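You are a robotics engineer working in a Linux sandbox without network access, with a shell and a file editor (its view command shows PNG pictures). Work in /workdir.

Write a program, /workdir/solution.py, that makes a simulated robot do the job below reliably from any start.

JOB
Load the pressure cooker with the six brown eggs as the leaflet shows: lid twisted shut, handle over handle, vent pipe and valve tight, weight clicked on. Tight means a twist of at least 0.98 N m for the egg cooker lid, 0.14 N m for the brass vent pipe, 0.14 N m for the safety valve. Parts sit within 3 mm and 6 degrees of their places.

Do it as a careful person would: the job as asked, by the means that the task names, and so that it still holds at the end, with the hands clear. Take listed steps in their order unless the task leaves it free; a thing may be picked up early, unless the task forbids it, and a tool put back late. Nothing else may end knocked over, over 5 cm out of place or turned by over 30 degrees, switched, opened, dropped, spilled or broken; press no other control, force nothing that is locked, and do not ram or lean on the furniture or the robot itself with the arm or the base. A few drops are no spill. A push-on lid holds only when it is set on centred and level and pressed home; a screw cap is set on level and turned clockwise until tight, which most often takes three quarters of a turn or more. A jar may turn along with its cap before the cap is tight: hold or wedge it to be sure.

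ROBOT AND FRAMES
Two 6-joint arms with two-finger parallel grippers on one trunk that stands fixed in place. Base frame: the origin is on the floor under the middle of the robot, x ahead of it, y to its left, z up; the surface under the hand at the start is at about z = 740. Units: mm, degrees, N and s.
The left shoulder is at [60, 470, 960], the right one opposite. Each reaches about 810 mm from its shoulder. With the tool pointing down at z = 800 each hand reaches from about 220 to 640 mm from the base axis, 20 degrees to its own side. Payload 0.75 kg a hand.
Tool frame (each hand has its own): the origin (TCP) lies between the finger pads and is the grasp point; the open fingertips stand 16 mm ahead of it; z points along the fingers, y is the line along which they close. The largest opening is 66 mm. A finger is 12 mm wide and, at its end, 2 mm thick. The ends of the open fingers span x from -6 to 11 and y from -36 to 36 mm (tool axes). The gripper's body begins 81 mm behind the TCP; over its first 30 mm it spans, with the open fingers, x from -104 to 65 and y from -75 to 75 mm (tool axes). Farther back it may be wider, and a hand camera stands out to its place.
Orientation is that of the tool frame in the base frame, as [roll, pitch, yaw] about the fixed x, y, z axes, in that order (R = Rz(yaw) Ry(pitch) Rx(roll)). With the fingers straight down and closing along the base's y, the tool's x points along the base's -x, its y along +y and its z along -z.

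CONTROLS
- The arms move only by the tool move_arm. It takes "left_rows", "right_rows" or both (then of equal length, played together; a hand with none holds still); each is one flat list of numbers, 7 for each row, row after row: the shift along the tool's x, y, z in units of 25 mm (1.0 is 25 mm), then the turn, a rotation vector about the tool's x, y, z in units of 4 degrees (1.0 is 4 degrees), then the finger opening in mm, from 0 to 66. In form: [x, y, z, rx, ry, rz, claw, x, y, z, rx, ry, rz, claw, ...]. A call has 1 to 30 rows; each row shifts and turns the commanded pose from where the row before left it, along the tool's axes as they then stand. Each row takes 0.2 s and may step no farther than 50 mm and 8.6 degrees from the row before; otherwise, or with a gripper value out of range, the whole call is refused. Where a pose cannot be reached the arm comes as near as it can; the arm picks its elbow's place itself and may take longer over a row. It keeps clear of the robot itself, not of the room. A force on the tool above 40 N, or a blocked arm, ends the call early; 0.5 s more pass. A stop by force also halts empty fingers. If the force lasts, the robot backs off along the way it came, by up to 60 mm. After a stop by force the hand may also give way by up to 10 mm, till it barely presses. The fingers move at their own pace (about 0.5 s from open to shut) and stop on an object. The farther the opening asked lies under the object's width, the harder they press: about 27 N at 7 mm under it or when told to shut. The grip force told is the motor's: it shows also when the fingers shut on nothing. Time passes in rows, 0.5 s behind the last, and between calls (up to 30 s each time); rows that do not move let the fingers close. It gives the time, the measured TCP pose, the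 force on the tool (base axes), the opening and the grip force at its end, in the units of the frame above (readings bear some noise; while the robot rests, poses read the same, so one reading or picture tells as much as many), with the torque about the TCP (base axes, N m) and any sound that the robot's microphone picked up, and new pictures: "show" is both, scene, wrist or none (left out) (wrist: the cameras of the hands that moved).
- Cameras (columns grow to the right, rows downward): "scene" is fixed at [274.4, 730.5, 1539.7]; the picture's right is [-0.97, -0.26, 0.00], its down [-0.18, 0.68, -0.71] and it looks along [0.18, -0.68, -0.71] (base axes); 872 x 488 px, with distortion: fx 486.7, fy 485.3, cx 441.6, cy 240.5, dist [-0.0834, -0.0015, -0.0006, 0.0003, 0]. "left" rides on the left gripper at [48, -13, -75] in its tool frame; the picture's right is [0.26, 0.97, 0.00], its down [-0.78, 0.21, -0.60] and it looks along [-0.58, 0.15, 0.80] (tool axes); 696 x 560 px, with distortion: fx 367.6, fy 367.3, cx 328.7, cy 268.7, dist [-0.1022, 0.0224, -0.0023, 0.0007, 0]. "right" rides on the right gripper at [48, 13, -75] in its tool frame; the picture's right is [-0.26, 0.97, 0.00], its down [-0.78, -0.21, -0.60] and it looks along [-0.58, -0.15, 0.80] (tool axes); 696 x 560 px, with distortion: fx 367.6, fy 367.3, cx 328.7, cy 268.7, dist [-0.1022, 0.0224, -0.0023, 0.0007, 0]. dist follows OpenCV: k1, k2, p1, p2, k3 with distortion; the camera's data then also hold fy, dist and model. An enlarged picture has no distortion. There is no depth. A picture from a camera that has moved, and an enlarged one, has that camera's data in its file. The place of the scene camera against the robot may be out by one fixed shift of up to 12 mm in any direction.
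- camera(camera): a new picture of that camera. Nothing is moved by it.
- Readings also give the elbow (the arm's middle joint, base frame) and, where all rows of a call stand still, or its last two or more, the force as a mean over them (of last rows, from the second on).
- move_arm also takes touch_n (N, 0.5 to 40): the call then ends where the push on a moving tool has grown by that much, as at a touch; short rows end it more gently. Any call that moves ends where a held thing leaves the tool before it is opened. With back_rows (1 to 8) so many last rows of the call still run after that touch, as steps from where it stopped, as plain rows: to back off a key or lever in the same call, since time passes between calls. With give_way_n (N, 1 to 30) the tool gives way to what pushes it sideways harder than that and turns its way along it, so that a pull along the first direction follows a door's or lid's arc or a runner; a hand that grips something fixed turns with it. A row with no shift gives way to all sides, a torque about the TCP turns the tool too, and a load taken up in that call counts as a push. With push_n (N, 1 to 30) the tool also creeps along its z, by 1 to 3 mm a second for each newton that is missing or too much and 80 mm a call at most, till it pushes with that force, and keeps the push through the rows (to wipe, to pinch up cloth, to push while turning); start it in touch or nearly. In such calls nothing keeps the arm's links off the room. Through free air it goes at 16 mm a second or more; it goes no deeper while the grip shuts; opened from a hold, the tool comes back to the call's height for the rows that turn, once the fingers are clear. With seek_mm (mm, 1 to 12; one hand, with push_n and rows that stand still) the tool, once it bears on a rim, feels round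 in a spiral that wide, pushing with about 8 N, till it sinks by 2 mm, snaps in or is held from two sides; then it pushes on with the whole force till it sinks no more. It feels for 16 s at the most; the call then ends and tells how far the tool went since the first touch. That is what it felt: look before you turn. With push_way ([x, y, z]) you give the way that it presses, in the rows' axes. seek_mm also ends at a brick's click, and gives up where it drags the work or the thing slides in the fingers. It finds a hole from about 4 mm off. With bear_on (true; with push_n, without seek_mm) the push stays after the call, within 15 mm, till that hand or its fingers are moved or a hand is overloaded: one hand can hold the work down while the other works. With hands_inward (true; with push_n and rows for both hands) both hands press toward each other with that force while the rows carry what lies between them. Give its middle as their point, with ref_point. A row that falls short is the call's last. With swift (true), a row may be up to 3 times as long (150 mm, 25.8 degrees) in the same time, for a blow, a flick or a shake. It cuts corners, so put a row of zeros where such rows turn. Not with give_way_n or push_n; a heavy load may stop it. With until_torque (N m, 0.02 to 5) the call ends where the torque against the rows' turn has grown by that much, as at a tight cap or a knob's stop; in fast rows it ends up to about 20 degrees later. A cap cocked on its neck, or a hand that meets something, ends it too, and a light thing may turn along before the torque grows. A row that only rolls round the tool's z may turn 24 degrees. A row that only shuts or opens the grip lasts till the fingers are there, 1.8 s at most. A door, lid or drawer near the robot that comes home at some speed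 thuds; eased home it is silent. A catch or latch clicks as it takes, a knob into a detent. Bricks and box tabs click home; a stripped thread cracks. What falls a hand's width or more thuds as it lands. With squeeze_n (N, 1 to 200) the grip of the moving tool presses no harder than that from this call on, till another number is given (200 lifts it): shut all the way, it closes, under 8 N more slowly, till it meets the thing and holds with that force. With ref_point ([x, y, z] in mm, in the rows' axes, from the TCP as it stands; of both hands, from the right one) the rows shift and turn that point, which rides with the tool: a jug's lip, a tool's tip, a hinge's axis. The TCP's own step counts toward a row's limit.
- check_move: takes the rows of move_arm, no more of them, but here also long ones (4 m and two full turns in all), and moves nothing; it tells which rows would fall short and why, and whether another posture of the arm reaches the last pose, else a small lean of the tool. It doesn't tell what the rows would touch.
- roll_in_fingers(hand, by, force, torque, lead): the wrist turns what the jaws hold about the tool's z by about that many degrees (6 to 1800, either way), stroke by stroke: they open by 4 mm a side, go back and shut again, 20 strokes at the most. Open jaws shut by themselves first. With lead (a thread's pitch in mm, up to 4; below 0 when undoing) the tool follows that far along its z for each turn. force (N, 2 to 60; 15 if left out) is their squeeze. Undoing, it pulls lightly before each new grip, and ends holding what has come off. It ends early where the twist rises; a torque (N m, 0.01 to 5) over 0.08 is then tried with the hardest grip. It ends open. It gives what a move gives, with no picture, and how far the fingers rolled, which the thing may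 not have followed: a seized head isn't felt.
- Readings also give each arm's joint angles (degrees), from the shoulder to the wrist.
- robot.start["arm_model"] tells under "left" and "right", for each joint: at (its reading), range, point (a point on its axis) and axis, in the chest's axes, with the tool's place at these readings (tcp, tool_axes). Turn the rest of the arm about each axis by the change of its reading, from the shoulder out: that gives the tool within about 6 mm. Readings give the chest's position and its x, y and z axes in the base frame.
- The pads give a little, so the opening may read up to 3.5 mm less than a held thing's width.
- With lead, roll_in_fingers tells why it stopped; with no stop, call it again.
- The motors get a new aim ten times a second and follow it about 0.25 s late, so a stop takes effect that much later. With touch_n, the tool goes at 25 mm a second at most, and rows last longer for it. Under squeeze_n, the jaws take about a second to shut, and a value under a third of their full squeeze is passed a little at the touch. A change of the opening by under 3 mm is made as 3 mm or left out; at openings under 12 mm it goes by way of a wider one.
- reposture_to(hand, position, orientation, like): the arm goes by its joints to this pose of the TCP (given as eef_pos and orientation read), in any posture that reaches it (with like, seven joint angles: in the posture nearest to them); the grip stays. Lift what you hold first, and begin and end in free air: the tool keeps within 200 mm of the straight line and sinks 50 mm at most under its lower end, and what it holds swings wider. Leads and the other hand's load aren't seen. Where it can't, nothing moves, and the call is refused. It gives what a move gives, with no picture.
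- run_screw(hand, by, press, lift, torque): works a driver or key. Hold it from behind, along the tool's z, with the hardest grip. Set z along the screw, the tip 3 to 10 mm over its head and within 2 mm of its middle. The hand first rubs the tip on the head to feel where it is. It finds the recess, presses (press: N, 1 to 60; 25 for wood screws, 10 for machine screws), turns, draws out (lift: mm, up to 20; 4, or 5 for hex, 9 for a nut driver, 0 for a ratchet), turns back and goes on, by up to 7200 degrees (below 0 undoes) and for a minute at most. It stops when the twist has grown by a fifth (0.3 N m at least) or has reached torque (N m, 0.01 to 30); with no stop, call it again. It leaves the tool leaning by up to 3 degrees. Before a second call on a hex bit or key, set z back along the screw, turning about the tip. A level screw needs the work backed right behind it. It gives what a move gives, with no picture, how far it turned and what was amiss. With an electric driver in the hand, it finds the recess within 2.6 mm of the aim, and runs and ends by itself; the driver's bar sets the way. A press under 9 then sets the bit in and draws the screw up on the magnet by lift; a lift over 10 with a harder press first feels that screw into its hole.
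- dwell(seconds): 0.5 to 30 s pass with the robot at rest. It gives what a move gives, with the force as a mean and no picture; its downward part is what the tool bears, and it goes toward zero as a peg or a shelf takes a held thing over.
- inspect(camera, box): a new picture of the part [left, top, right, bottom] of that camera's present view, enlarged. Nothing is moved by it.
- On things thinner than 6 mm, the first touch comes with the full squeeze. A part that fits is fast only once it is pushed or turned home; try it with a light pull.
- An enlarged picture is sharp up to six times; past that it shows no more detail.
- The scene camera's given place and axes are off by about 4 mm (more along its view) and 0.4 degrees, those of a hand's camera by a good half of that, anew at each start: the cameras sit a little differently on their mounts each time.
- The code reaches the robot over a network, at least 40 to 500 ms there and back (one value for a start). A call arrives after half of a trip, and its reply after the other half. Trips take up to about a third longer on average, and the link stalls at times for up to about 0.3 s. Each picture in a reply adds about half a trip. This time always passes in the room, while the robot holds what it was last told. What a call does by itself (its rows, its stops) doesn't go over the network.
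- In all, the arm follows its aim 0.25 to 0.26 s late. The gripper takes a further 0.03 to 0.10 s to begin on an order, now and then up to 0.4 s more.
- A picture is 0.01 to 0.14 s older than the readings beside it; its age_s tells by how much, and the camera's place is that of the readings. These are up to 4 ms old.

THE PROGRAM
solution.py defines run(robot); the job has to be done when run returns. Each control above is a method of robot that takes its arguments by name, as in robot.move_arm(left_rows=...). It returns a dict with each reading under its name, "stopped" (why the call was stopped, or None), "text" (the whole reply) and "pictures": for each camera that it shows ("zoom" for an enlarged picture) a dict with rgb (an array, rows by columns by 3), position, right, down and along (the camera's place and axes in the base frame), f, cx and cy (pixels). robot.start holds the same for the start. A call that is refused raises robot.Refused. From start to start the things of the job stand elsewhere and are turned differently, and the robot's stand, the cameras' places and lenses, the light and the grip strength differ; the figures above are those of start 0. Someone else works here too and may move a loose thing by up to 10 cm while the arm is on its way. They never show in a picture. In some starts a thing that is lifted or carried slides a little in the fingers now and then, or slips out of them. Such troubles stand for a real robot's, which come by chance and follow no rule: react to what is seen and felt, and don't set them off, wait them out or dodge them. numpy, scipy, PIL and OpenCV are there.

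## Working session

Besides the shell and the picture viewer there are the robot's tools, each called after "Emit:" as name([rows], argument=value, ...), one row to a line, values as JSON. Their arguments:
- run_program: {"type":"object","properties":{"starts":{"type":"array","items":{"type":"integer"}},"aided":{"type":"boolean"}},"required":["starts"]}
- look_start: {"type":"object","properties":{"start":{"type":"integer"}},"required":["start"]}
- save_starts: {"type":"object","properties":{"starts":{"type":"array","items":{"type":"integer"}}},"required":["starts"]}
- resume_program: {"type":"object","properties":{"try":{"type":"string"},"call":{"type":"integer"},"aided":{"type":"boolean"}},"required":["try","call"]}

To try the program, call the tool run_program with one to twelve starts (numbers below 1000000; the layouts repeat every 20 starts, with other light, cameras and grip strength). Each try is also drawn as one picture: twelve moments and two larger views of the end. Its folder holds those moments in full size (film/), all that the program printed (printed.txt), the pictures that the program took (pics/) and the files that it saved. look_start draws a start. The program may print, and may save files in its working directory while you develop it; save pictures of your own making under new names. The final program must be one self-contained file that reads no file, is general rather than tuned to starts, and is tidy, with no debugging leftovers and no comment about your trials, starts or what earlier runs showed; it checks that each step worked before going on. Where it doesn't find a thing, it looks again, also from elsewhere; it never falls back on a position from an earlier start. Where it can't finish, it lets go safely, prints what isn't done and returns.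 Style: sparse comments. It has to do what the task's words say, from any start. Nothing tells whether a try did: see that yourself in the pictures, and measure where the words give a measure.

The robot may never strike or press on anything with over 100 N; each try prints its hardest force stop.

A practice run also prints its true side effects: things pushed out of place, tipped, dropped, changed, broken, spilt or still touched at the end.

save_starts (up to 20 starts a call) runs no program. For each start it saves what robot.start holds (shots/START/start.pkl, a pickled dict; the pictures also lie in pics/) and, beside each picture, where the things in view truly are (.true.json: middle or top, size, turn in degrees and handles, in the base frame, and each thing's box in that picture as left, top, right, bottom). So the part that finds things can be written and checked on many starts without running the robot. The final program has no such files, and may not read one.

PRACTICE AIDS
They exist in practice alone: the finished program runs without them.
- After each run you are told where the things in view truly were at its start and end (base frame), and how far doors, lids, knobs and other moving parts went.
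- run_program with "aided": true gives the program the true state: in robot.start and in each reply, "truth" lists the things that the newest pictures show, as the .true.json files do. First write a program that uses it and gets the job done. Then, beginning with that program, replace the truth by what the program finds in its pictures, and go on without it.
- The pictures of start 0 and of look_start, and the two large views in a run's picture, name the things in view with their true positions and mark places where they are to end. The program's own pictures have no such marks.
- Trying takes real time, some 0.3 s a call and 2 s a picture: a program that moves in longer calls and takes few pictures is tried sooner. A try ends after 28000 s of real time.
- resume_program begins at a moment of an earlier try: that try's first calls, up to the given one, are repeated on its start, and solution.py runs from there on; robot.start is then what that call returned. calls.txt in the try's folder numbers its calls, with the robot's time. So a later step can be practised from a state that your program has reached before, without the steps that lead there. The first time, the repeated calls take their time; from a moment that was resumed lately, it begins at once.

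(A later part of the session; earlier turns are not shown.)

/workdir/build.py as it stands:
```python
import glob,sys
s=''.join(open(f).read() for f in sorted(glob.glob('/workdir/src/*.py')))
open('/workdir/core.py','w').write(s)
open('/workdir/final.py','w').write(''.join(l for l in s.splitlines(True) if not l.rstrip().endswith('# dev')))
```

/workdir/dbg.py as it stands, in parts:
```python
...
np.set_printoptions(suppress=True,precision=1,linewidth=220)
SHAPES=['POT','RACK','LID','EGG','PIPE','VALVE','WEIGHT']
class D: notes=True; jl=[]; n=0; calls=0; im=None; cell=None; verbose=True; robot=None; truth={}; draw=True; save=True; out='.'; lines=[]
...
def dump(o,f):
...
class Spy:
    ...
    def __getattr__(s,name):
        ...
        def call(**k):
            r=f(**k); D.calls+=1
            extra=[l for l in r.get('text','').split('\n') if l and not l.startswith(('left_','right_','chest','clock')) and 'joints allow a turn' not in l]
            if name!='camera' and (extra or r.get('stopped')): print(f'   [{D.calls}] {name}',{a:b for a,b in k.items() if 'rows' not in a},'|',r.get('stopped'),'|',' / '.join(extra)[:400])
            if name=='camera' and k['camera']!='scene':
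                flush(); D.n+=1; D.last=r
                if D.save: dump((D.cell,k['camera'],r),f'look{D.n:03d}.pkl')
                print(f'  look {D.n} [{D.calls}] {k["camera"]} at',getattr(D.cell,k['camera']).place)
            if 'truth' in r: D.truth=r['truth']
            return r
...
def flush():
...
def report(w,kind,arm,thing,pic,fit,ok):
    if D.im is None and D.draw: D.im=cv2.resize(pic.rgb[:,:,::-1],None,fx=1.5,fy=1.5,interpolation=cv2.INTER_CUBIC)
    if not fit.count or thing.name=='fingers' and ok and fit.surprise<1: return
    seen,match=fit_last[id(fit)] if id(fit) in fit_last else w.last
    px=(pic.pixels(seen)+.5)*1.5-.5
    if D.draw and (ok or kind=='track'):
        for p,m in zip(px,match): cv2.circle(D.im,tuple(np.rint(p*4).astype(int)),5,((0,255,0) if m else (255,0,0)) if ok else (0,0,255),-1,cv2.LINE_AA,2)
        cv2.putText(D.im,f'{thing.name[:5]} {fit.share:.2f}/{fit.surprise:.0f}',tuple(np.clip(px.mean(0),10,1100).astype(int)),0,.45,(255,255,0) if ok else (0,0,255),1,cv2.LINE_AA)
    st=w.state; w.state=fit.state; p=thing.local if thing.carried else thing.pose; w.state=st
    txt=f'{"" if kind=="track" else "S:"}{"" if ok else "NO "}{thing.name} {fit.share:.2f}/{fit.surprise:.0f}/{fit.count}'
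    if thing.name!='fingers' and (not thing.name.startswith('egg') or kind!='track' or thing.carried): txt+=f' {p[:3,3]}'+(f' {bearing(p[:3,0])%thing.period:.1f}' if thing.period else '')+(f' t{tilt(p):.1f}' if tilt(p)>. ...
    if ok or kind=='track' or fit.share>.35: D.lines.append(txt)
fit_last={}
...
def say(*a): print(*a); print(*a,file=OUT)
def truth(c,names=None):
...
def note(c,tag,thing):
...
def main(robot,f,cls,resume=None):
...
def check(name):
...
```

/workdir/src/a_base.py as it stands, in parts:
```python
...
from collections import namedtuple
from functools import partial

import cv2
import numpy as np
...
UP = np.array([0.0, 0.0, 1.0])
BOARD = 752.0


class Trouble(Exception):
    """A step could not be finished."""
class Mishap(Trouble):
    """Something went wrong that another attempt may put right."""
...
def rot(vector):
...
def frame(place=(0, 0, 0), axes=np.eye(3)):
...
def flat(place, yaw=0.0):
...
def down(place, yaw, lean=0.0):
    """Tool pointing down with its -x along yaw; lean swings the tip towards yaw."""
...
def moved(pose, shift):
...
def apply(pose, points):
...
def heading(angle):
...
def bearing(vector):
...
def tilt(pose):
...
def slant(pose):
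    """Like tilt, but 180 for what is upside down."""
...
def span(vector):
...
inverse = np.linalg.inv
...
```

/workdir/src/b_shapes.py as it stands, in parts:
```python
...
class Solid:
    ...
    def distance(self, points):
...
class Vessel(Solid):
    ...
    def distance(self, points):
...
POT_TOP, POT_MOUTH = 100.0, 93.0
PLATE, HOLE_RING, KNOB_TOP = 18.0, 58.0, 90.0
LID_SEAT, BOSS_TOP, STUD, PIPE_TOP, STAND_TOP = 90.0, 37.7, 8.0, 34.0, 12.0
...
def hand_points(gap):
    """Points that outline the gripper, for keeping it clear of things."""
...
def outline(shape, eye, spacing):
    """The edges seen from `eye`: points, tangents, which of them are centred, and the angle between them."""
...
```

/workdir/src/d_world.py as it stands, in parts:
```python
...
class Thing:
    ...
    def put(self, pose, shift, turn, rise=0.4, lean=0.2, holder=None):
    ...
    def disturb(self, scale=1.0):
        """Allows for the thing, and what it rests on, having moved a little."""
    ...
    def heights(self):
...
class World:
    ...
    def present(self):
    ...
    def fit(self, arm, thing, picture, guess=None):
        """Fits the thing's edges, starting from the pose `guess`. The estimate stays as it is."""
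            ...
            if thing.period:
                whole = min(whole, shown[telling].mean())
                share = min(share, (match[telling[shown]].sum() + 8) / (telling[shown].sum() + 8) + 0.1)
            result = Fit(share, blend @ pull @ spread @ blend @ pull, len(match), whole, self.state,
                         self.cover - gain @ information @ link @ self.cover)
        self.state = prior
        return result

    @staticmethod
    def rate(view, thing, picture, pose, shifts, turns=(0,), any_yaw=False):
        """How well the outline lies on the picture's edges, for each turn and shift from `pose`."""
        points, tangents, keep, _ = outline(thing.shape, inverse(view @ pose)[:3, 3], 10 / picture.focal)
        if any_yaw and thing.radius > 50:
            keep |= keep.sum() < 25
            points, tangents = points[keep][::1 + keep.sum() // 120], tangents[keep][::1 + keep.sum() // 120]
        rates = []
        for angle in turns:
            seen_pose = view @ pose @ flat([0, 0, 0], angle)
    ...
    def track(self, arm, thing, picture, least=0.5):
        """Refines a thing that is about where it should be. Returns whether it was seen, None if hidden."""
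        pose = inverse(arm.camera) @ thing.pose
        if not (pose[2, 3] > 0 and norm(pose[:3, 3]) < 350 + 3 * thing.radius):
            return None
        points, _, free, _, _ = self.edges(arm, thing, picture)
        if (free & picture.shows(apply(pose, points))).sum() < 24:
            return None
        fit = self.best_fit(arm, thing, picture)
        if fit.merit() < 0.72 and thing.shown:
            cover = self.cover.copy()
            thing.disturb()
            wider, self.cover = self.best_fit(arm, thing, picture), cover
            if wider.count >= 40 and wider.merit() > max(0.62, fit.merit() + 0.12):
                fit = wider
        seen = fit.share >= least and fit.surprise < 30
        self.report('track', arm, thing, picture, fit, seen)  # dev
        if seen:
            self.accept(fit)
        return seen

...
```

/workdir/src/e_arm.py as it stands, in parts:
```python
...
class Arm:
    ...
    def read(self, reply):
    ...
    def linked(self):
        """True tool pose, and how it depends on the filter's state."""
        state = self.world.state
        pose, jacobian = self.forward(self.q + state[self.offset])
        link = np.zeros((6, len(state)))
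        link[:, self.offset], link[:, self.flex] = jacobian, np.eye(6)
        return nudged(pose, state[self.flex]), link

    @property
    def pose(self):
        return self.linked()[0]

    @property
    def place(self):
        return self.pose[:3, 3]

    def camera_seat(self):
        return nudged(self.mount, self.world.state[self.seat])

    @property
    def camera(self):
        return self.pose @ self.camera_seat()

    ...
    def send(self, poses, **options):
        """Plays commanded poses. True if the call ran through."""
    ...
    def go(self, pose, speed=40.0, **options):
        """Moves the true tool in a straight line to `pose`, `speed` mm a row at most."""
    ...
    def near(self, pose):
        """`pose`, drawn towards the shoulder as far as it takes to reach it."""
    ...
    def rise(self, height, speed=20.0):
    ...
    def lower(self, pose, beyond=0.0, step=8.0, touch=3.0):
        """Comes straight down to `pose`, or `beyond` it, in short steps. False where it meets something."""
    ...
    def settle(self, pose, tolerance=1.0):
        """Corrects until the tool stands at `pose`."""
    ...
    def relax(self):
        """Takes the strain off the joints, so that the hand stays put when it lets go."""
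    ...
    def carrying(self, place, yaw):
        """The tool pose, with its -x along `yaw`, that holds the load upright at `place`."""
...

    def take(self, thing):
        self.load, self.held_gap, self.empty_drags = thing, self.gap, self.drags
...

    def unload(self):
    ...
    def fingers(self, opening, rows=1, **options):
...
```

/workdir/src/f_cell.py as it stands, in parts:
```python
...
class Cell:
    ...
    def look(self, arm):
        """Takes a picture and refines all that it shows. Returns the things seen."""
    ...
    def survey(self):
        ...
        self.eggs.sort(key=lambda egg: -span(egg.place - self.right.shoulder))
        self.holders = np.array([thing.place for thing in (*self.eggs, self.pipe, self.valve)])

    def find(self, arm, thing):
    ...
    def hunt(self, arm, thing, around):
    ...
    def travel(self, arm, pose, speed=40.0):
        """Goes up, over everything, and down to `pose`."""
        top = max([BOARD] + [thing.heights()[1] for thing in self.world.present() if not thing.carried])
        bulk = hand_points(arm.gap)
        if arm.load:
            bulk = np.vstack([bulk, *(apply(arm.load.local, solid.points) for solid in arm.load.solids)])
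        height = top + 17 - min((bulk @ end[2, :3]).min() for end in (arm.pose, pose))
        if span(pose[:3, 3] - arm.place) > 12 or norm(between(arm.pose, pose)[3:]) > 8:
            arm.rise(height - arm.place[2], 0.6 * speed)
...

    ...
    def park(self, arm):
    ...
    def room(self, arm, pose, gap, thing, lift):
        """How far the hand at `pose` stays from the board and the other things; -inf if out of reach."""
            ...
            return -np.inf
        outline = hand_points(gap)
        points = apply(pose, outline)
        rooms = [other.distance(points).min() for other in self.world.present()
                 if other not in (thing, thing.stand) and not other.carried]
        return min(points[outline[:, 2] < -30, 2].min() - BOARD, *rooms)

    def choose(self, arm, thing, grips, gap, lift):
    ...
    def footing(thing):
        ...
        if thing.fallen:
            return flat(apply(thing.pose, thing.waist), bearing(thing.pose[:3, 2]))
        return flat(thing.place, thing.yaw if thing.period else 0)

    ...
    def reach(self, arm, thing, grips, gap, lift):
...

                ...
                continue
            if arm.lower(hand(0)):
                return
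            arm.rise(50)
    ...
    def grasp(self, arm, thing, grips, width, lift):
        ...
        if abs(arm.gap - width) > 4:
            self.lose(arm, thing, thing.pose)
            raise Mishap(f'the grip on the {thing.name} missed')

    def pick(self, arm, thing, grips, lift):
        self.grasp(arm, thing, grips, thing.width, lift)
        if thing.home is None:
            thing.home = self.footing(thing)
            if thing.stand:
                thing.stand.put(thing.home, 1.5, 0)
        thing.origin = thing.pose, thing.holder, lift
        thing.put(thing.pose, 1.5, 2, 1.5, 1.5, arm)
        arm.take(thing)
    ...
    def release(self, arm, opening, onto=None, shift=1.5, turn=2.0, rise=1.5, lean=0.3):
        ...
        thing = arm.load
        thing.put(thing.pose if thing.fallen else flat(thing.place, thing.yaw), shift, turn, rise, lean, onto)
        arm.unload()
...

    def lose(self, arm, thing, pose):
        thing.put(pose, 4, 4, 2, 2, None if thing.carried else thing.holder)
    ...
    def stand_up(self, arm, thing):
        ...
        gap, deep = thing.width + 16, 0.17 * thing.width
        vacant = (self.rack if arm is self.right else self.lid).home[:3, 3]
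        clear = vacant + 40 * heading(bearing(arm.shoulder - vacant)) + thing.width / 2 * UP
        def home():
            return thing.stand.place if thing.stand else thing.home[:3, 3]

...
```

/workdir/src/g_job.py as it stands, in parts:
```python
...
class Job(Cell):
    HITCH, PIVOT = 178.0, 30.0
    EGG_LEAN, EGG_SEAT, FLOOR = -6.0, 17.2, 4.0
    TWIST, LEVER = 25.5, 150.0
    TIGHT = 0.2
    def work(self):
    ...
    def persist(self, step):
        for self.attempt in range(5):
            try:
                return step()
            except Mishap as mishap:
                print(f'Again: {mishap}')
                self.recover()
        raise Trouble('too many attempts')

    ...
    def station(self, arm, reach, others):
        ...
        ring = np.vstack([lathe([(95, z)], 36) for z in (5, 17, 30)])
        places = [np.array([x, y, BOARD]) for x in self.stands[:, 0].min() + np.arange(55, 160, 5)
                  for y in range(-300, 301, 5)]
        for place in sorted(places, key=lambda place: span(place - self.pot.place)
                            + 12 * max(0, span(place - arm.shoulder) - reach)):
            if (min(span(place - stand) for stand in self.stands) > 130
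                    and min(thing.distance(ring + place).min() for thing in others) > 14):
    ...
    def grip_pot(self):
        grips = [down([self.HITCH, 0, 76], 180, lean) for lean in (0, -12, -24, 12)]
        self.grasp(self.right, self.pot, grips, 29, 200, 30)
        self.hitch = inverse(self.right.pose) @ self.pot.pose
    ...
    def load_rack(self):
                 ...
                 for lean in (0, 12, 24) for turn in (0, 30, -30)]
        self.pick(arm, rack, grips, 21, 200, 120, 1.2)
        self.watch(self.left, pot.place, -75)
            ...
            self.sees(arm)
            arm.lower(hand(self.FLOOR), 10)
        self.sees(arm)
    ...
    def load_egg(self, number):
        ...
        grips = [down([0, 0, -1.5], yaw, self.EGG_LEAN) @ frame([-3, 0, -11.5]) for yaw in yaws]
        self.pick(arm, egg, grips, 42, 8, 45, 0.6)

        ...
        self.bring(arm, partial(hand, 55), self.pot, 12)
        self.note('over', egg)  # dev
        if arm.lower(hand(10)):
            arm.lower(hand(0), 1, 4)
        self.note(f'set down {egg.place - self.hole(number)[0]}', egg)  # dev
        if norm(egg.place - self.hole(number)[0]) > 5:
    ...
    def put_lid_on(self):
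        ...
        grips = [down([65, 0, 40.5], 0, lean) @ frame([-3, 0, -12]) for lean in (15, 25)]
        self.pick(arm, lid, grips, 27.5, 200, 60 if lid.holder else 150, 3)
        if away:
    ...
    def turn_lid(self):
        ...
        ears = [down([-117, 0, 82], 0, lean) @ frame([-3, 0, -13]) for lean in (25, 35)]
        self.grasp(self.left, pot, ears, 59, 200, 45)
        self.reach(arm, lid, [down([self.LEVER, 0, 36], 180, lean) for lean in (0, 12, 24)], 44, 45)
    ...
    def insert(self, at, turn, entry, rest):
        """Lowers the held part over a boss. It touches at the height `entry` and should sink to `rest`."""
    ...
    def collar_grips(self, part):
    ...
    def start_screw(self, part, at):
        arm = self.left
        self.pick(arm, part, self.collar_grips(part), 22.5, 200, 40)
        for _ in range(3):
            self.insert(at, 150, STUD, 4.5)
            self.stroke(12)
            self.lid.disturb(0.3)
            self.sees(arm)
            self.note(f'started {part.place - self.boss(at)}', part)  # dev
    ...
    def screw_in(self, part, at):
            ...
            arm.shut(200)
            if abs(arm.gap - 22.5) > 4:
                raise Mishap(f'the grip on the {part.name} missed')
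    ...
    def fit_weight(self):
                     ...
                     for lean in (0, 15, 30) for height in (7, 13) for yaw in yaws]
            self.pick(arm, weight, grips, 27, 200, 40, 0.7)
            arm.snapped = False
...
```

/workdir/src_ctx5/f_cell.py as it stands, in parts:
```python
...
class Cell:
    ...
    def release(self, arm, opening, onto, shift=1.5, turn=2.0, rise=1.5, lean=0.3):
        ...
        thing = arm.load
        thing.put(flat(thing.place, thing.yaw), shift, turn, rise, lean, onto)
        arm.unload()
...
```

```bash
cd /workdir; python3 - <<'E'
def sub(f,a,b,n=1):
    s=open(f).read(); assert s.count(a)>=1,(f,a); open(f,'w').write(s.replace(a,b) if n==0 else s.replace(a,b,n))
sub('src/a_base.py',"from functools import partial\n","from contextlib import suppress\nfrom functools import partial\n")
sub('src/a_base.py',"BOARD = 752.0\n","BOARD = 752.0\nRED, YELLOW, BLACK = (1, -1, 0), (0, 1, -1), (-1, 0, 0.5)\n")
f='src/d_world.py'
sub(f,"""    @property
    def local(self):""","""    @property
    def fallen(self):
        return bool(self.tint) and not self.holder and slant(self.pose) > 10

    @property
    def waist(self):
        return self.solids[0].middle + 1.5 * UP

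    @property
    def local(self):""")
f='src/e_arm.py'
sub(f,"""    def take(self, thing):""","""    def bulk(self, gap):
        \"\"\"Points all over the hand and its load, in tool axes.\"\"\"
        load = [apply(self.load.local, solid.points[::3] * [part, part, 1])
                for solid in self.load.solids for part in np.linspace(0.5, 1, 6)] if self.load else []
        return np.vstack([hand_points(gap), *load])

    def take(self, thing):""")
f='src/f_cell.py'
sub(f,"""        bulk = hand_points(arm.gap)
        if arm.load:
            bulk = np.vstack([bulk, *(apply(arm.load.local, solid.points) for solid in arm.load.solids)])
        height = top + 17 - min((bulk @ end[2, :3]).min() for end in (arm.pose, pose))
""","""        height = top + 17 - min((arm.bulk(arm.gap) @ end[2, :3]).min() for end in (arm.pose, pose))
""")
sub(f,"""        outline = hand_points(gap)
        points = apply(pose, outline)
        rooms = [other.distance(points).min() for other in self.world.present()
                 if other not in (thing, thing.stand) and not other.carried]
        return min(points[outline[:, 2] < -30, 2].min() - BOARD, *rooms)
""","""        bulk = arm.bulk(gap)
        points = apply(pose, bulk)
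        rooms = [other.distance(points).min() for other in self.world.present()
                 if other not in (thing, thing.stand) and not other.carried]
        return min(points[bulk[:, 2] < -40, 2].min() - BOARD, *rooms)
""")
sub(f,"""            return flat(apply(thing.pose, thing.waist), bearing(thing.pose[:3, 2]))""",
"""            return flat(apply(thing.pose, thing.waist), bearing(thing.pose[:3, 2]) * (slant(thing.pose) < 160))""")
sub(f,"""            if arm.lower(hand(0)):
                return""","""            if arm.lower(hand(0)) or arm.place[2] < hand(0)[2, 3] + 2.5:
                return""")
sub(f,"""            self.lose(arm, thing, thing.pose)
            raise""","""            thing.disturb()
            if thing.tint and not thing.holder:
                self.lose(arm, thing)
            raise""")
sub(f,"""        thing.origin = thing.pose, thing.holder, lift
""","")
sub(f,"""        thing.put(thing.pose if thing.fallen else flat(thing.place, thing.yaw), shift, turn, rise, lean, onto)""",
"""        thing.put(flat(thing.place, thing.yaw), shift, turn, rise, lean, onto)""")
s=open(f).read(); i=s.index('    def lose(')
s=s[:i]+'''    def lose(self, arm, thing):
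        \"\"\"Notes a thing that has to be looked for, somewhere under the place where it last was.\"\"\"
        if thing.tint or span(thing.place - self.pot.place) > 40:
            thing.put(flat([*thing.place[:2], BOARD + thing.rest], thing.yaw), 4, 4, 2, 2)
        else:
            seat = LID_SEAT if thing is self.lid else FLOOR
            thing.put(flat(self.pot.place + seat * UP, thing.yaw), 5, 4, 5, 3, self.pot)
        thing.shown = not thing.tint
        self.lost.append((arm, thing))

    @staticmethod
    def home(thing):
        return thing.stand.place if thing.stand else thing.home[:3, 3]

    def set_home(self, arm):
        \"\"\"Lowers the load upright onto the place it first came from.\"\"\"
        thing = arm.load
        first = bearing(-(thing.home @ inverse(thing.local))[:3, 0])

        def hand(height, yaw):
            return arm.carrying(self.home(thing) + height * UP, yaw)

        for yaw in sorted(first + np.arange(-180, 180, 15), key=lambda yaw: abs(yaw - first)):
            if self.room(arm, hand(0, yaw), thing.width + 16, thing, 60) > 2:
                break
        else:
            raise Mishap(f'there is no room to put the {thing.name} back')
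        self.travel(arm, arm.near(hand(55, yaw)), 20)
        for attempt in range(3):
            self.look(arm)
            arm.go(hand(28, yaw), 8)
            self.look(arm)
            self.note('over home', thing)  # dev
            if arm.lower(hand(13, yaw)):
                arm.settle(hand(12, yaw))
                arm.lower(hand(0, yaw), 6, 3)
            self.note(f'home {thing.place - self.home(thing)}', thing)  # dev
            if not thing.stand or thing.place[2] < self.home(thing)[2] + STUD / 2:
                return

    def let_go(self, arm):
        if arm.load:
            self.lose(arm, arm.load)
            arm.unload()
        arm.relax()
        arm.fingers(min(66, max(arm.gap + 16, 36)), 3)
        arm.rise(60, 10)
        arm.opening = 66.0

    def recover(self):
        \"\"\"Leaves both hands empty and clear of the work.\"\"\"
        for arm in (self.right, self.left):
            try:
                if arm.load and arm.holding:
                    self.set_home(arm)
            except Mishap:
                with suppress(Mishap):
                    arm.lower(moved(arm.pose, (BOARD - arm.load.heights()[0]) * UP))
            self.let_go(arm)
            self.park(arm)

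    def retrieve(self):
        \"\"\"Finds what got lost, and stands up what has fallen.\"\"\"
        for _ in range(5):
            while self.lost:
                arm, thing = self.lost[-1]
                self.hunt(arm, thing, thing.place)
                thing.shown = True
                self.lost.pop()
                self.note('found', thing)  # dev
                if not thing.fallen:
                    self.park(arm)
            for thing in self.parts:
                if thing.fallen:
                    self.stand_up(self.right if thing in self.eggs else self.left, thing)
                    break
            else:
                return
        raise Mishap('a part stays on its side')

    def stand_up(self, arm, thing):
        \"\"\"Takes a fallen thing home upright, or else lays it on a clear place from where that can be done.\"\"\"
        angle, footing = slant(thing.pose), self.footing(thing)
        vacant = (self.rack if arm is self.right else self.lid).first_place
        clear = vacant + 50 * heading(bearing(arm.shoulder - vacant)) + thing.width / 2 * UP

        def grip(lean, flip=0):
            return down([0, 0, 0], 180, lean) @ flat([0, 0, 0.17 * thing.width - 17.5], flip) @ frame([-3, 0, 0])

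        def free(pose):
            return self.room(arm, pose, thing.width + 16, thing, 60) > 5

        leans = sorted(range(-45, 56, 5), key=lambda lean: abs(lean - min(angle / 2 + 5, 50)))
        takes = [(flat([0, 0, 0], turn), grip(lean, flip)) for flip in (0, 180) for lean in leans
                 for turn in range(0, 360, 360 if angle < 160 else 45)]
        takes = [(turn, held) for turn, held in takes if free(footing @ turn @ held)]
        upright = [flat(self.home(thing) + thing.waist, yaw) @ frame(axes=rot([0, -angle, 0]))
                   for yaw in range(0, 360, 20)]
        lying = [flat(clear, yaw) @ frame(axes=rot([0, 90 - angle, 0])) for yaw in range(0, 360, 20)
                 if all(free(flat(clear, yaw + play) @ grip(50)) for play in (-15, 15))]
        for goals in (upright, lying):
            for (turn, held), goal in product(takes, goals):
                if free(goal @ held):
                    print('stand up', angle, goals is upright, tilt(held), tilt(goal @ held))  # dev
                    self.pick(arm, thing, [turn @ held], 50)
                    if goals is upright:
                        self.set_home(arm)
                    else:
                        self.travel(arm, moved(goal @ held, 30 * UP), 20)
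                        arm.lower(goal @ held, 8, 4)
                    return self.let_go(arm)
        raise Trouble(f'the fallen {thing.name} cannot be taken')
'''
s=s.replace("""        self.holders = np.array([thing.place for thing in (*self.eggs, self.pipe, self.valve)])
""","""        for part in self.parts:
            part.home = self.footing(part)
""")
s=s.replace("""        if thing.home is None:
            thing.home = self.footing(thing)
            if thing.stand:
                thing.stand.put(thing.home, 1.5, 0)
""","""        if not (thing.holder or thing.fallen):
            thing.home = self.footing(thing)
            if thing.stand:
                thing.stand.put(thing.home, 1.5, 0)
""")
s=s.replace(".first_place",".home[:3, 3]")
s=s.replace("return thing.stand.place if thing.stand else thing.home[:3, 3]","return thing.stand.place if thing.stand in self.world.present() else thing.home[:3, 3]").replace("    @staticmethod\n    def home(thing):","    def home(self, thing):")
open(f,'w').write(s)
sub('src/a_base.py',"from functools import partial\n","from functools import partial\nfrom itertools import product\n")
sub('src/b_shapes.py',"PLATE, HOLE_RING, KNOB_TOP = 18.0, 58.0, 90.0","FLOOR, PLATE, HOLE_RING, KNOB_TOP = 4.0, 18.0, 58.0, 90.0")
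f='src/g_job.py'
sub(f,"EGG_LEAN, EGG_SEAT, FLOOR = -6.0, 17.2, 4.0","EGG_LEAN, EGG_SEAT = -6.0, 17.2")
sub(f,"self.FLOOR","FLOOR",0)
sub(f,"TWIST, LEVER = 25.5","TWIST, LEVER = 24.5")
sub(f,"""        for self.attempt in range(5):
            try:
                return step()
            except Mishap as mishap:
                print(f'Again: {mishap}')
                self.recover()
""","""        for self.attempt in range(7):
            try:
                if self.attempt:
                    self.recover()
                    self.retrieve()
                return step()
            except Mishap as mishap:
                print(f'Again: {mishap}')
""")
sub(f,"""        places = [np.array([x, y, BOARD]) for x in self.stands[:, 0].min() + np.arange(55, 160, 5)
""","""        stands = np.array([part.home[:3, 3] for part in (*self.eggs, self.pipe, self.valve)])
        places = [np.array([x, y, BOARD]) for x in stands[:, 0].min() + np.arange(55, 160, 5)
""")
sub(f,"in self.stands)","in stands)")
sub(f,"grips, 29, 200, 30)","grips, 29, 30)")
sub(f,"grips, 21, 200, 120, 1.2)","grips, 120)")
sub(f,"grips, 42, 8, 45, 0.6)","grips, 45)")
sub(f,"grips, 27.5, 200, 60 if lid.holder else 150, 3)","grips, 60 if lid.holder else 150)")
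sub(f,"ears, 59, 200, 45)","ears, 59, 45)")
sub(f,"self.collar_grips(part), 22.5, 200, 40)","self.collar_grips(part), 40)")
sub(f,"grips, 27, 200, 40, 0.7)","grips, 40)")
sub(f,"""        self.note('over', egg)  # dev
""","""        self.note('over', egg)  # dev
        if tilt(hand(0)) > 16:
            raise Mishap('the egg has turned in the fingers')
""")
sub(f,"""            self.insert(at, 150, STUD, 4.5)
""","""            self.insert(at, 150, STUD, 4.5)
            if tilt(part.local) > 4:
                raise Mishap(f'the {part.name} has turned in the fingers')
""")
sub(f,"abs(arm.gap - 22.5) > 4","abs(arm.gap - part.width) > 4")
sub('dbg.py',"'VALVE','WEIGHT']","'VALVE','WEIGHT','STAND']")
sub('dbg.py',"""            if 'truth' in r: D.truth""","""            if name=='inspect' and D.cell.view is not None and 'Arm.enlargement' in str(sys._getframe(1).f_code.co_qualname):
                flush(); D.n+=1; dump((D.cell,k['camera'],r),f'look{D.n:03d}.pkl'); print(f'  look {D.n} [{D.calls}] zoom {k}')
            if 'truth' in r: D.truth""")
sub('dbg.py',"""    if ok or kind=='track' or fit.share>.35: D.lines.append(txt)""","""    if kind=='tumbled': txt+=f' axis {p[:3,2].round(2).tolist()} merits {sorted([round(float(m),2) for m,_ in w.fitted])[::-1][:5]}'
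    if ok or kind!='search' or fit.share>.35: D.lines.append(txt)""")
E
python3 build.py; python3 -c "import dbg; print(len(dbg.WAYS_UP))"
cat > solution.py <<'E'
import sys; sys.path.insert(0,'/workdir')
from dbg import *
def job(c):
    c.survey(); check('survey'); a=c.left
    rng=np.random.default_rng(int(abs(D.robot.start['left_eef_pos'][0])*10))
    for part in (c.pipe,c.valve,c.weight):
        grips=c.collar_grips(part) if part.stand else [down([0,0,7],yaw)@frame([-1.5,0,-17.5]) for yaw in (0,30,-30)]
        c.pick(a,part,grips,40)
        a.go(moved(a.pose,[rng.uniform(10,25),rng.uniform(-10,10),5])@frame(axes=rot([0,0 if part.stand else 40,0])),20)
        a.relax(); a.fingers(40,3) if False else None
        try: a.fingers(40,3); a.send([a.command]*3); raise Mishap('dropped')
        except Mishap: a.held_gap=99
        truth(c,[part.name]); check('drop'+part.name[-4:])
        for k in range(3):
            try: c.recover(); c.retrieve(); break
            except Mishap as m: say('again',m)
        truth(c,[part.name]); c.note('end',part); say(part.name,'done',D.calls)
def run(robot): main(robot,job,Job)
E
```

```text
200
```

Emit:
run_program(starts=[28], aided=true)

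```text
start 28: the program ran to its end; ended at 199 s after 144 calls; force stops 0; side effects: none; picture: runs/033_start28/film.png
truly, at the start (base frame, mm): egg rack middle [570.0, -275.0, 797.0], turned -90.0 degrees; brown egg middle [433.0, -270.0, 785.0], turned -90.0 degrees; brown egg middle [433.0, -335.0, 785.0], turned -90.0 degrees; brown egg middle [433.0, -400.0, 785.0], turned -90.0 degrees; brown egg middle [371.0, -270.0, 785.0], turned -90.0 degrees; brown egg middle [371.0, -335.0, 785.0], turned -90.0 degrees; brown egg middle [371.0, -400.0, 785.0], turned -90.0 degrees; egg cooker lid middle [502.0, 236.0, 779.0], turned -55.0 degrees; brass vent pipe middle [380.0, 370.0, 777.0], turned -90.0 degrees; safety valve middle [380.0, 305.0, 768.0], turned -90.0 degrees; whistle weight middle [380.0, 240.0, 770.0], turned -90.0 degrees; egg cooker pot middle [508.0, -51.0, 802.0], turned -50.0 degrees; cooker parts board middle [500.0, -20.0, 754.0], turned -90.0 degrees
truly, at the end (base frame, mm): egg rack middle [570.0, -275.0, 797.0], turned -90.0 degrees; brown egg middle [433.0, -270.0, 785.0], turned -90.0 degrees; brown egg middle [433.0, -335.0, 785.0], turned -90.0 degrees; brown egg middle [433.0, -400.0, 785.0], turned -90.0 degrees; brown egg middle [371.0, -270.0, 785.0], turned -90.0 degrees; brown egg middle [371.0, -335.0, 785.0], turned -90.0 degrees; brown egg middle [371.0, -400.0, 785.0], turned -90.0 degrees; egg cooker lid middle [502.0, 236.0, 779.0], turned -55.0 degrees; brass vent pipe middle [380.0, 370.0, 777.0], turned -121.0 degrees; safety valve middle [417.0, 301.0, 764.0], turned -109.0 degrees; whistle weight middle [380.0, 240.0, 770.0], turned -90.0 degrees; egg cooker pot middle [508.0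, -51.0, 802.0], turned -50.0 degrees
[54] stand up 90.09254207216817 True 29.999999999999993 60.092542072168186
vent pipe done 109
Traceback (most recent call last):
  File "/workdir/dbg.py", line 128, in main
    try: f(begin(robot,cls,resume))
         ~^^^^^^^^^^^^^^^^^^^^^^^^^
  File "solution.py", line 15, in job
    try: c.recover(); c.retrieve(); break
                      ~~~~~~~~~~^^
  File "/workdir/core.py", line 1279, in retrieve
    self.stand_up(self.right if thing in self.eggs else self.left, thing)
    ~~~~~~~~~~~~~^^^^^^^^^^^^^^^^^^^^^^^^^^^^^^^^^^^^^^^^^^^^^^^^^^^^^^^^
  File "/workdir/core.py", line 1316, in stand_up
    raise Trouble(f'the fallen {thing.name} cannot be taken')
core.Trouble: the fallen safety valve cannot be taken

calls 144 looks 27 cpu 16 wall 194
```

```bash
cd /workdir; grep -v "^   \[[0-9]*\] [lr] n" runs/033_start28/log.txt | cut -c1-330 | sed -n 9,140p
```

```text
  look 5 [12] left at [ 330.   289.2 1058.6]
     fingers 0.89/3/78; S:lid 0.85/0/148 [551.8 278.1 752. ] 215.9; S:safety valve 0.80/0/55 [380.1 309.3 764. ] 1.4; S:weight 0.61/1/56 [381.6 244.2 752. ]; S:NO vent pipe 0.41/0/55 [377.9 374.6 764. ]
  look 6 [14] left at [ 370.2  149.3 1049.8]
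     lid 0.83/2/170 [552.3 274.4 752. ] 215.3; pot 0.68/3/163 [544.6 -22.1 751.9] 220.3; S:NO vent pipe 0.46/0/55 [737.1 104.8 764. ]
  look 7 [16] left at [ 447.5  248.6 1014.5]
     lid 0.88/0/165 [550.5 268.3 752. ] 214.6; pot 0.60/2/215 [545.  -22.3 751.9] 220.2
  look 8 [18] left at [ 440.3  230.5 1019. ]
     lid 0.80/1/154 [550.9 268.3 752. ] 214.7; weight 0.72/2/54 [380.8 238.6 752. ]; safety valve 0.65/0/54 [380.7 303.6 763.9] 59.9; S:vent pipe 0.62/0/54 [381.  368.8 764. ]
== checkpoint survey call 19
  look 9 [22] left at [380.5 368.7 870.3]
     lid 0.63/5/53 [552.2 268.  752. ] 214.5; safety valve 0.80/0/39 [381.7 303.9 763.9] 59.5; vent pipe 0.65/0/56 [382.1 368.8 764. ]
  look 10 [24] left at [381.  369.7 828.3]
     NO lid 0.46/0/33 [552.  268.2 752. ] 214.5; safety valve 0.76/0/44 [381.6 303.9 763.9] 59.7; vent pipe 0.59/0/58 [381.9 368.8 764. ]
   [31] l fingers 0 {'squeeze_n': 200} gap 22.8 force 33.1 at [383.1 368.8 783.3]
   [32] l fingers 0 {} gap 22.8 force 32.3 at [383.1 368.8 783.3]
   NOTE gripped: vent pipe est [381.9 368.8 764. ] yaw 0.9 tilt 0.0 [-0.  0.] | true [380. 370. 764.] yaw 0 tilt 0 z [756.0, 798.0] 
  look 11 [35] left at [384.3 369.6 821.2]
     vent pipe 0.73/1/65 [ 0.8  0.2 20.1]; lid 0.58/2/32 [552.6 268.1 752. ] 214.4; safety valve 0.79/0/37 [381.8 304.  763.8] 59.6; stand 0.69/0/55 [381.9 368.7 764. ]
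   NOTE lifted: vent pipe est [383.4 369.5 801. ] yaw 0.9 tilt 0.1 [0.1 0. ] | true [382. 370. 802.] yaw 0 tilt 0 z [794.0, 836.0] 
   [39] l fingers 40 {} gap 39.5 force 0.1 at [407.1 369.7 824.7]
   TRUTH vent pipe [443. 394. 757.] 0 tilt 90 [749.0, 778.0] {}
== checkpoint droppipe call 41
   [43] r fingers 66 {} gap 66.1 force 0.1 at [ 256.  -400.1 1060.1]
   [47] l fingers 55.5 {} gap 55.6 force 0.0 at [405.3 369.9 825. ]
  look 12 [52] left at [ 359.8  384.4 1008.7]
   [53] inspect {'camera': 'left', 'box': [199, 53, 490, 288]} | None | 2.28 times; it has an f, cx and cy of its own
     lid 0.78/1/126 [552.5 268.1 752. ] 214.5; weight 0.68/1/56 [381.5 238.9 752. ]; safety valve 0.72/0/55 [381.7 304.  763.8] 59.7; stand 0.63/0/70 [382.  368.7 764. ]
  look 13 [53] zoom {'camera': 'left', 'box': [199, 53, 490, 288]}
     S:vent pipe 0.66/0/58 [431.8 397.3 763.6] t89.9 axis [0.93, -0.36, -0.0] merits [0.64, 0.5, 0.49, 0.47, 0.39]
   NOTE found: vent pipe est [431.8 397.3 763.6] yaw 248.7 tilt 89.9 [ 53.5 -20.5] | true [443. 394. 757.] yaw 0 tilt 90 z [749.0, 778.0] 
stand up 90.09254207216817 True 29.999999999999993 60.092542072168186
  look 14 [57] left at [447.2 389.3 858. ]
     lid 0.82/1/107 [552.9 267.7 752. ] 214.4; safety valve 0.80/0/55 [382.  303.8 763.8] 59.7; stand 0.71/1/70 [382.4 368.7 763.9]; vent pipe 0.79/1/66 [433.3 397.1 761.3] t89.8
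  look 15 [59] left at [449.  389.5 817.4]
     lid 0.89/1/58 [552.9 267.6 752. ] 214.4; safety valve 0.81/0/53 [382.  303.8 763.8] 59.6; stand 0.79/0/70 [382.4 368.7 764. ]; vent pipe 0.80/1/65 [433.1 397.  761.8] t89.5
   [66] l fingers 0 {'squeeze_n': 200} gap 22.0 force 32.8 at [448.8 389.9 772.3]
   [67] l fingers 0 {} gap 22.0 force 33.0 at [448.8 389.9 772.3]
   NOTE gripped: vent pipe est [433.1 397.  761.8] yaw 247.2 tilt 89.5 [ 53.5 -20.5] | true [443. 392. 757.] yaw 0 tilt 90 z [749.0, 778.0] 
  look 16 [70] left at [448.2 390.  818.4]
     vent pipe 0.68/1/66 [ 9.5 -0.  17.4] t59.6; lid 0.86/0/44 [552.9 267.5 752. ] 214.4; safety valve 0.81/0/53 [382.  303.8 763.8] 59.5; stand 0.80/0/70 [382.5 368.7 764. ]
   NOTE lifted: vent pipe est [432.3 396.3 808.2] yaw 249.6 tilt 89.8 [ 53.4 -20.7] | true [442. 393. 803.] yaw 0 tilt 90 z [795.0, 824.0] 
  look 17 [75] left at [380.7 357.6 838.4]
     vent pipe 0.73/4/65 [ 9.1  0.4 17.8] t58.7
  look 18 [77] left at [379.7 356.9 809.2]
     vent pipe 0.72/1/68 [ 9.   0.6 18. ] t58.4; stand 0.75/3/70 [382.7 368.6 764. ]
   NOTE over home: vent pipe est [381.3 367.  791.4] yaw 58.6 tilt 0.8 [ 0.8 -0.2] | true [379. 367. 791.] yaw 0 tilt 2 z [783.0, 825.0] 
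   NOTE home [ 1.4 -0.8  7.7]: vent pipe est [384.1 367.9 771.7] yaw 58.5 tilt 0.5 [-0.5  0.1] | true [381. 368. 771.] yaw 0 tilt 1 z [763.0, 806.0] 
  look 19 [85] left at [381.4 357.6 788.8]
     vent pipe 0.74/1/60 [ 9.   0.7 17.9] t58.2; safety valve 0.76/0/140 [382.3 303.6 763.8] 59.6
  look 20 [87] left at [380.  358.1 810.1]
     vent pipe 0.76/1/65 [ 9.   0.8 17.9] t58.3; stand 0.83/2/65 [382.7 368.6 763.9]
   NOTE over home: vent pipe est [382.5 368.3 793.3] yaw 58.3 tilt 0.2 [-0.1  0.2] | true [380. 368. 793.] yaw 0 tilt 2 z [785.0, 828.0] 
   NOTE home [0.2 0.9 0.6]: vent pipe est [382.9 369.5 764.4] yaw 58.4 tilt 0.1 [ 0.1 -0.1] | true [380. 370. 764.] yaw 0 tilt 2 z [756.0, 799.0] 
   [100] l fingers 38.0 {} gap 38.1 force 0.1 at [380.4 359.4 781.8]
  look 21 [104] left at [ 331.9  388.3 1007.9]
   [105] inspect {'camera': 'left', 'box': [149, 13, 468, 268]} | None | 2.05 times; it has an f, cx and cy of its own
     lid 0.82/0/113 [553.3 267.4 752. ] 214.4; weight 0.66/1/26 [382.3 238.6 752. ]; safety valve 0.71/0/50 [382.5 303.6 763.9] 59.6; stand 0.53/0/70 [382.9 368.6 763.9]
  look 22 [105] zoom {'camera': 'left', 'box': [149, 13, 468, 268]}
     S:vent pipe 0.77/0/56 [383.3 367.7 764. ] axis [0.0, 0.01, 1.0] merits [0.82, 0.73, 0.65, 0.64, 0.62]
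   NOTE found: vent pipe est [383.3 367.7 764. ] yaw 2.1 tilt 0.4 [0.1 0.4] | true [380. 370. 764.] yaw 0 tilt 0 z [756.0, 798.0] 
   TRUTH vent pipe [380. 370. 764.] 0 tilt 0 [756.0, 798.0] {}
   NOTE end: vent pipe est [383.3 367.7 764. ] yaw 2.1 tilt 0.4 [0.1 0.4] | true [380. 370. 764.] yaw 0 tilt 0 z [756.0, 798.0] 
vent pipe done 109
  look 23 [112] left at [381.4 303.7 868.1]
     lid 0.80/2/102 [553.5 267.4 752. ] 214.4; weight 0.73/1/46 [382.4 238.4 752. ]; safety valve 0.82/0/55 [382.6 303.5 763.9] 59.6; stand 0.62/0/44 [382.9 368.5 763.9]; vent pipe 0.69/0/53 [383.1 367.7 764.6]
  look 24 [114] left at [385.  303.6 829.7]
     lid 0.66/2/86 [553.6 267.3 752.1] 214.4; weight 0.71/0/52 [382.4 238.3 752. ]; safety valve 0.85/0/59 [382.6 303.5 763.9] 59.6
   [121] l fingers 0 {'squeeze_n': 200} gap 22.0 force 32.8 at [381.9 303.7 782.6]
   [122] l fingers 0 {} gap 22.0 force 32.9 at [381.9 303.7 782.6]
   NOTE gripped: safety valve est [382.6 303.5 763.9] yaw 359.6 tilt 0.0 [ 0. -0.] | true [379. 305. 764.] yaw 270 tilt 0 z [756.0, 780.0] 
  look 25 [125] left at [380.7 303.6 820.1]
     safety valve 0.82/1/60 [-0.7  0.2 19.8] 29.5 t0.6; lid 0.61/2/50 [553.6 267.4 752. ] 214.4; weight 0.64/1/63 [382.4 238.3 752. ]; NO stand 0.48/1/54 [382.  303.  763.9]
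   NOTE lifted: safety valve est [381.3 304.1 800.6] yaw 359.9 tilt 1.0 [1.  0.2] | true [379. 305. 802.] yaw 270 tilt 1 z [794.0, 818.0] 
   [129] l fingers 40 {} gap 40.2 force 0.0 at [404.5 300.3 825.6]
   TRUTH safety valve [417. 301. 760.] 251.0 tilt 90 [752.0, 775.0] {}
== checkpoint dropalve call 131
   [133] r fingers 66 {} gap 66.1 force 0.1 at [ 258.8 -399.4 1062.5]
   [137] l fingers 56.2 {} gap 56.3 force 0.1 at [404.9 299.9 826.1]
  look 26 [142] left at [ 358.6  318.7 1006.5]
   [143] inspect {'camera': 'left', 'box': [171, 39, 470, 280]} | None | 2.21 times; it has an f, cx and cy of its own
     lid 0.74/0/172 [553.7 267.3 752.1] 214.3; NO pot 0.47/0/34 [546.8 -23.8 751.9] 219.9; weight 0.73/1/56 [382.4 238.2 752. ]; stand 0.67/0/45 [383.  368.5 763.9]; stand 0.55/0/70 [382.9 303.4 763.9]; vent pipe 0.57/0/57 [383.  367.8 764.4]
  look 27 [143] zoom {'camera': 'left', 'box': [171, 39, 470, 280]}
     S:safety valve 0.75/0/62 [414.9 301.3 765.4] 29.4 t89.3 axis [0.95, -0.32, 0.01] merits [0.74, 0.73, 0.71, 0.69, 0.67]
   NOTE found: safety valve est [414.9 301.3 765.4] yaw 329.4 tilt 89.3 [ 54.2 -18.6] | true [417. 301. 760.] yaw 251 tilt 90 z [752.0, 775.0] 
Traceback (most recent call last):
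  File "/workdir/dbg.py", line 128, in main
    try: f(begin(robot,cls,resume))
         ~^^^^^^^^^^^^^^^^^^^^^^^^^
  File "solution.py", line 15, in job
    try: c.recover(); c.retrieve(); break
                      ~~~~~~~~~~^^
  File "/workdir/core.py", line 1279, in retrieve
    self.stand_up(self.right if thing in self.eggs else self.left, thing)
    ~~~~~~~~~~~~~^^^^^^^^^^^^^^^^^^^^^^^^^^^^^^^^^^^^^^^^^^^^^^^^^^^^^^^^
  File "/workdir/core.py", line 1316, in stand_up
    raise Trouble(f'the fallen {thing.name} cannot be taken')
core.Trouble: the fallen safety valve cannot be taken

calls 144 looks 27 cpu 16 wall 194
```

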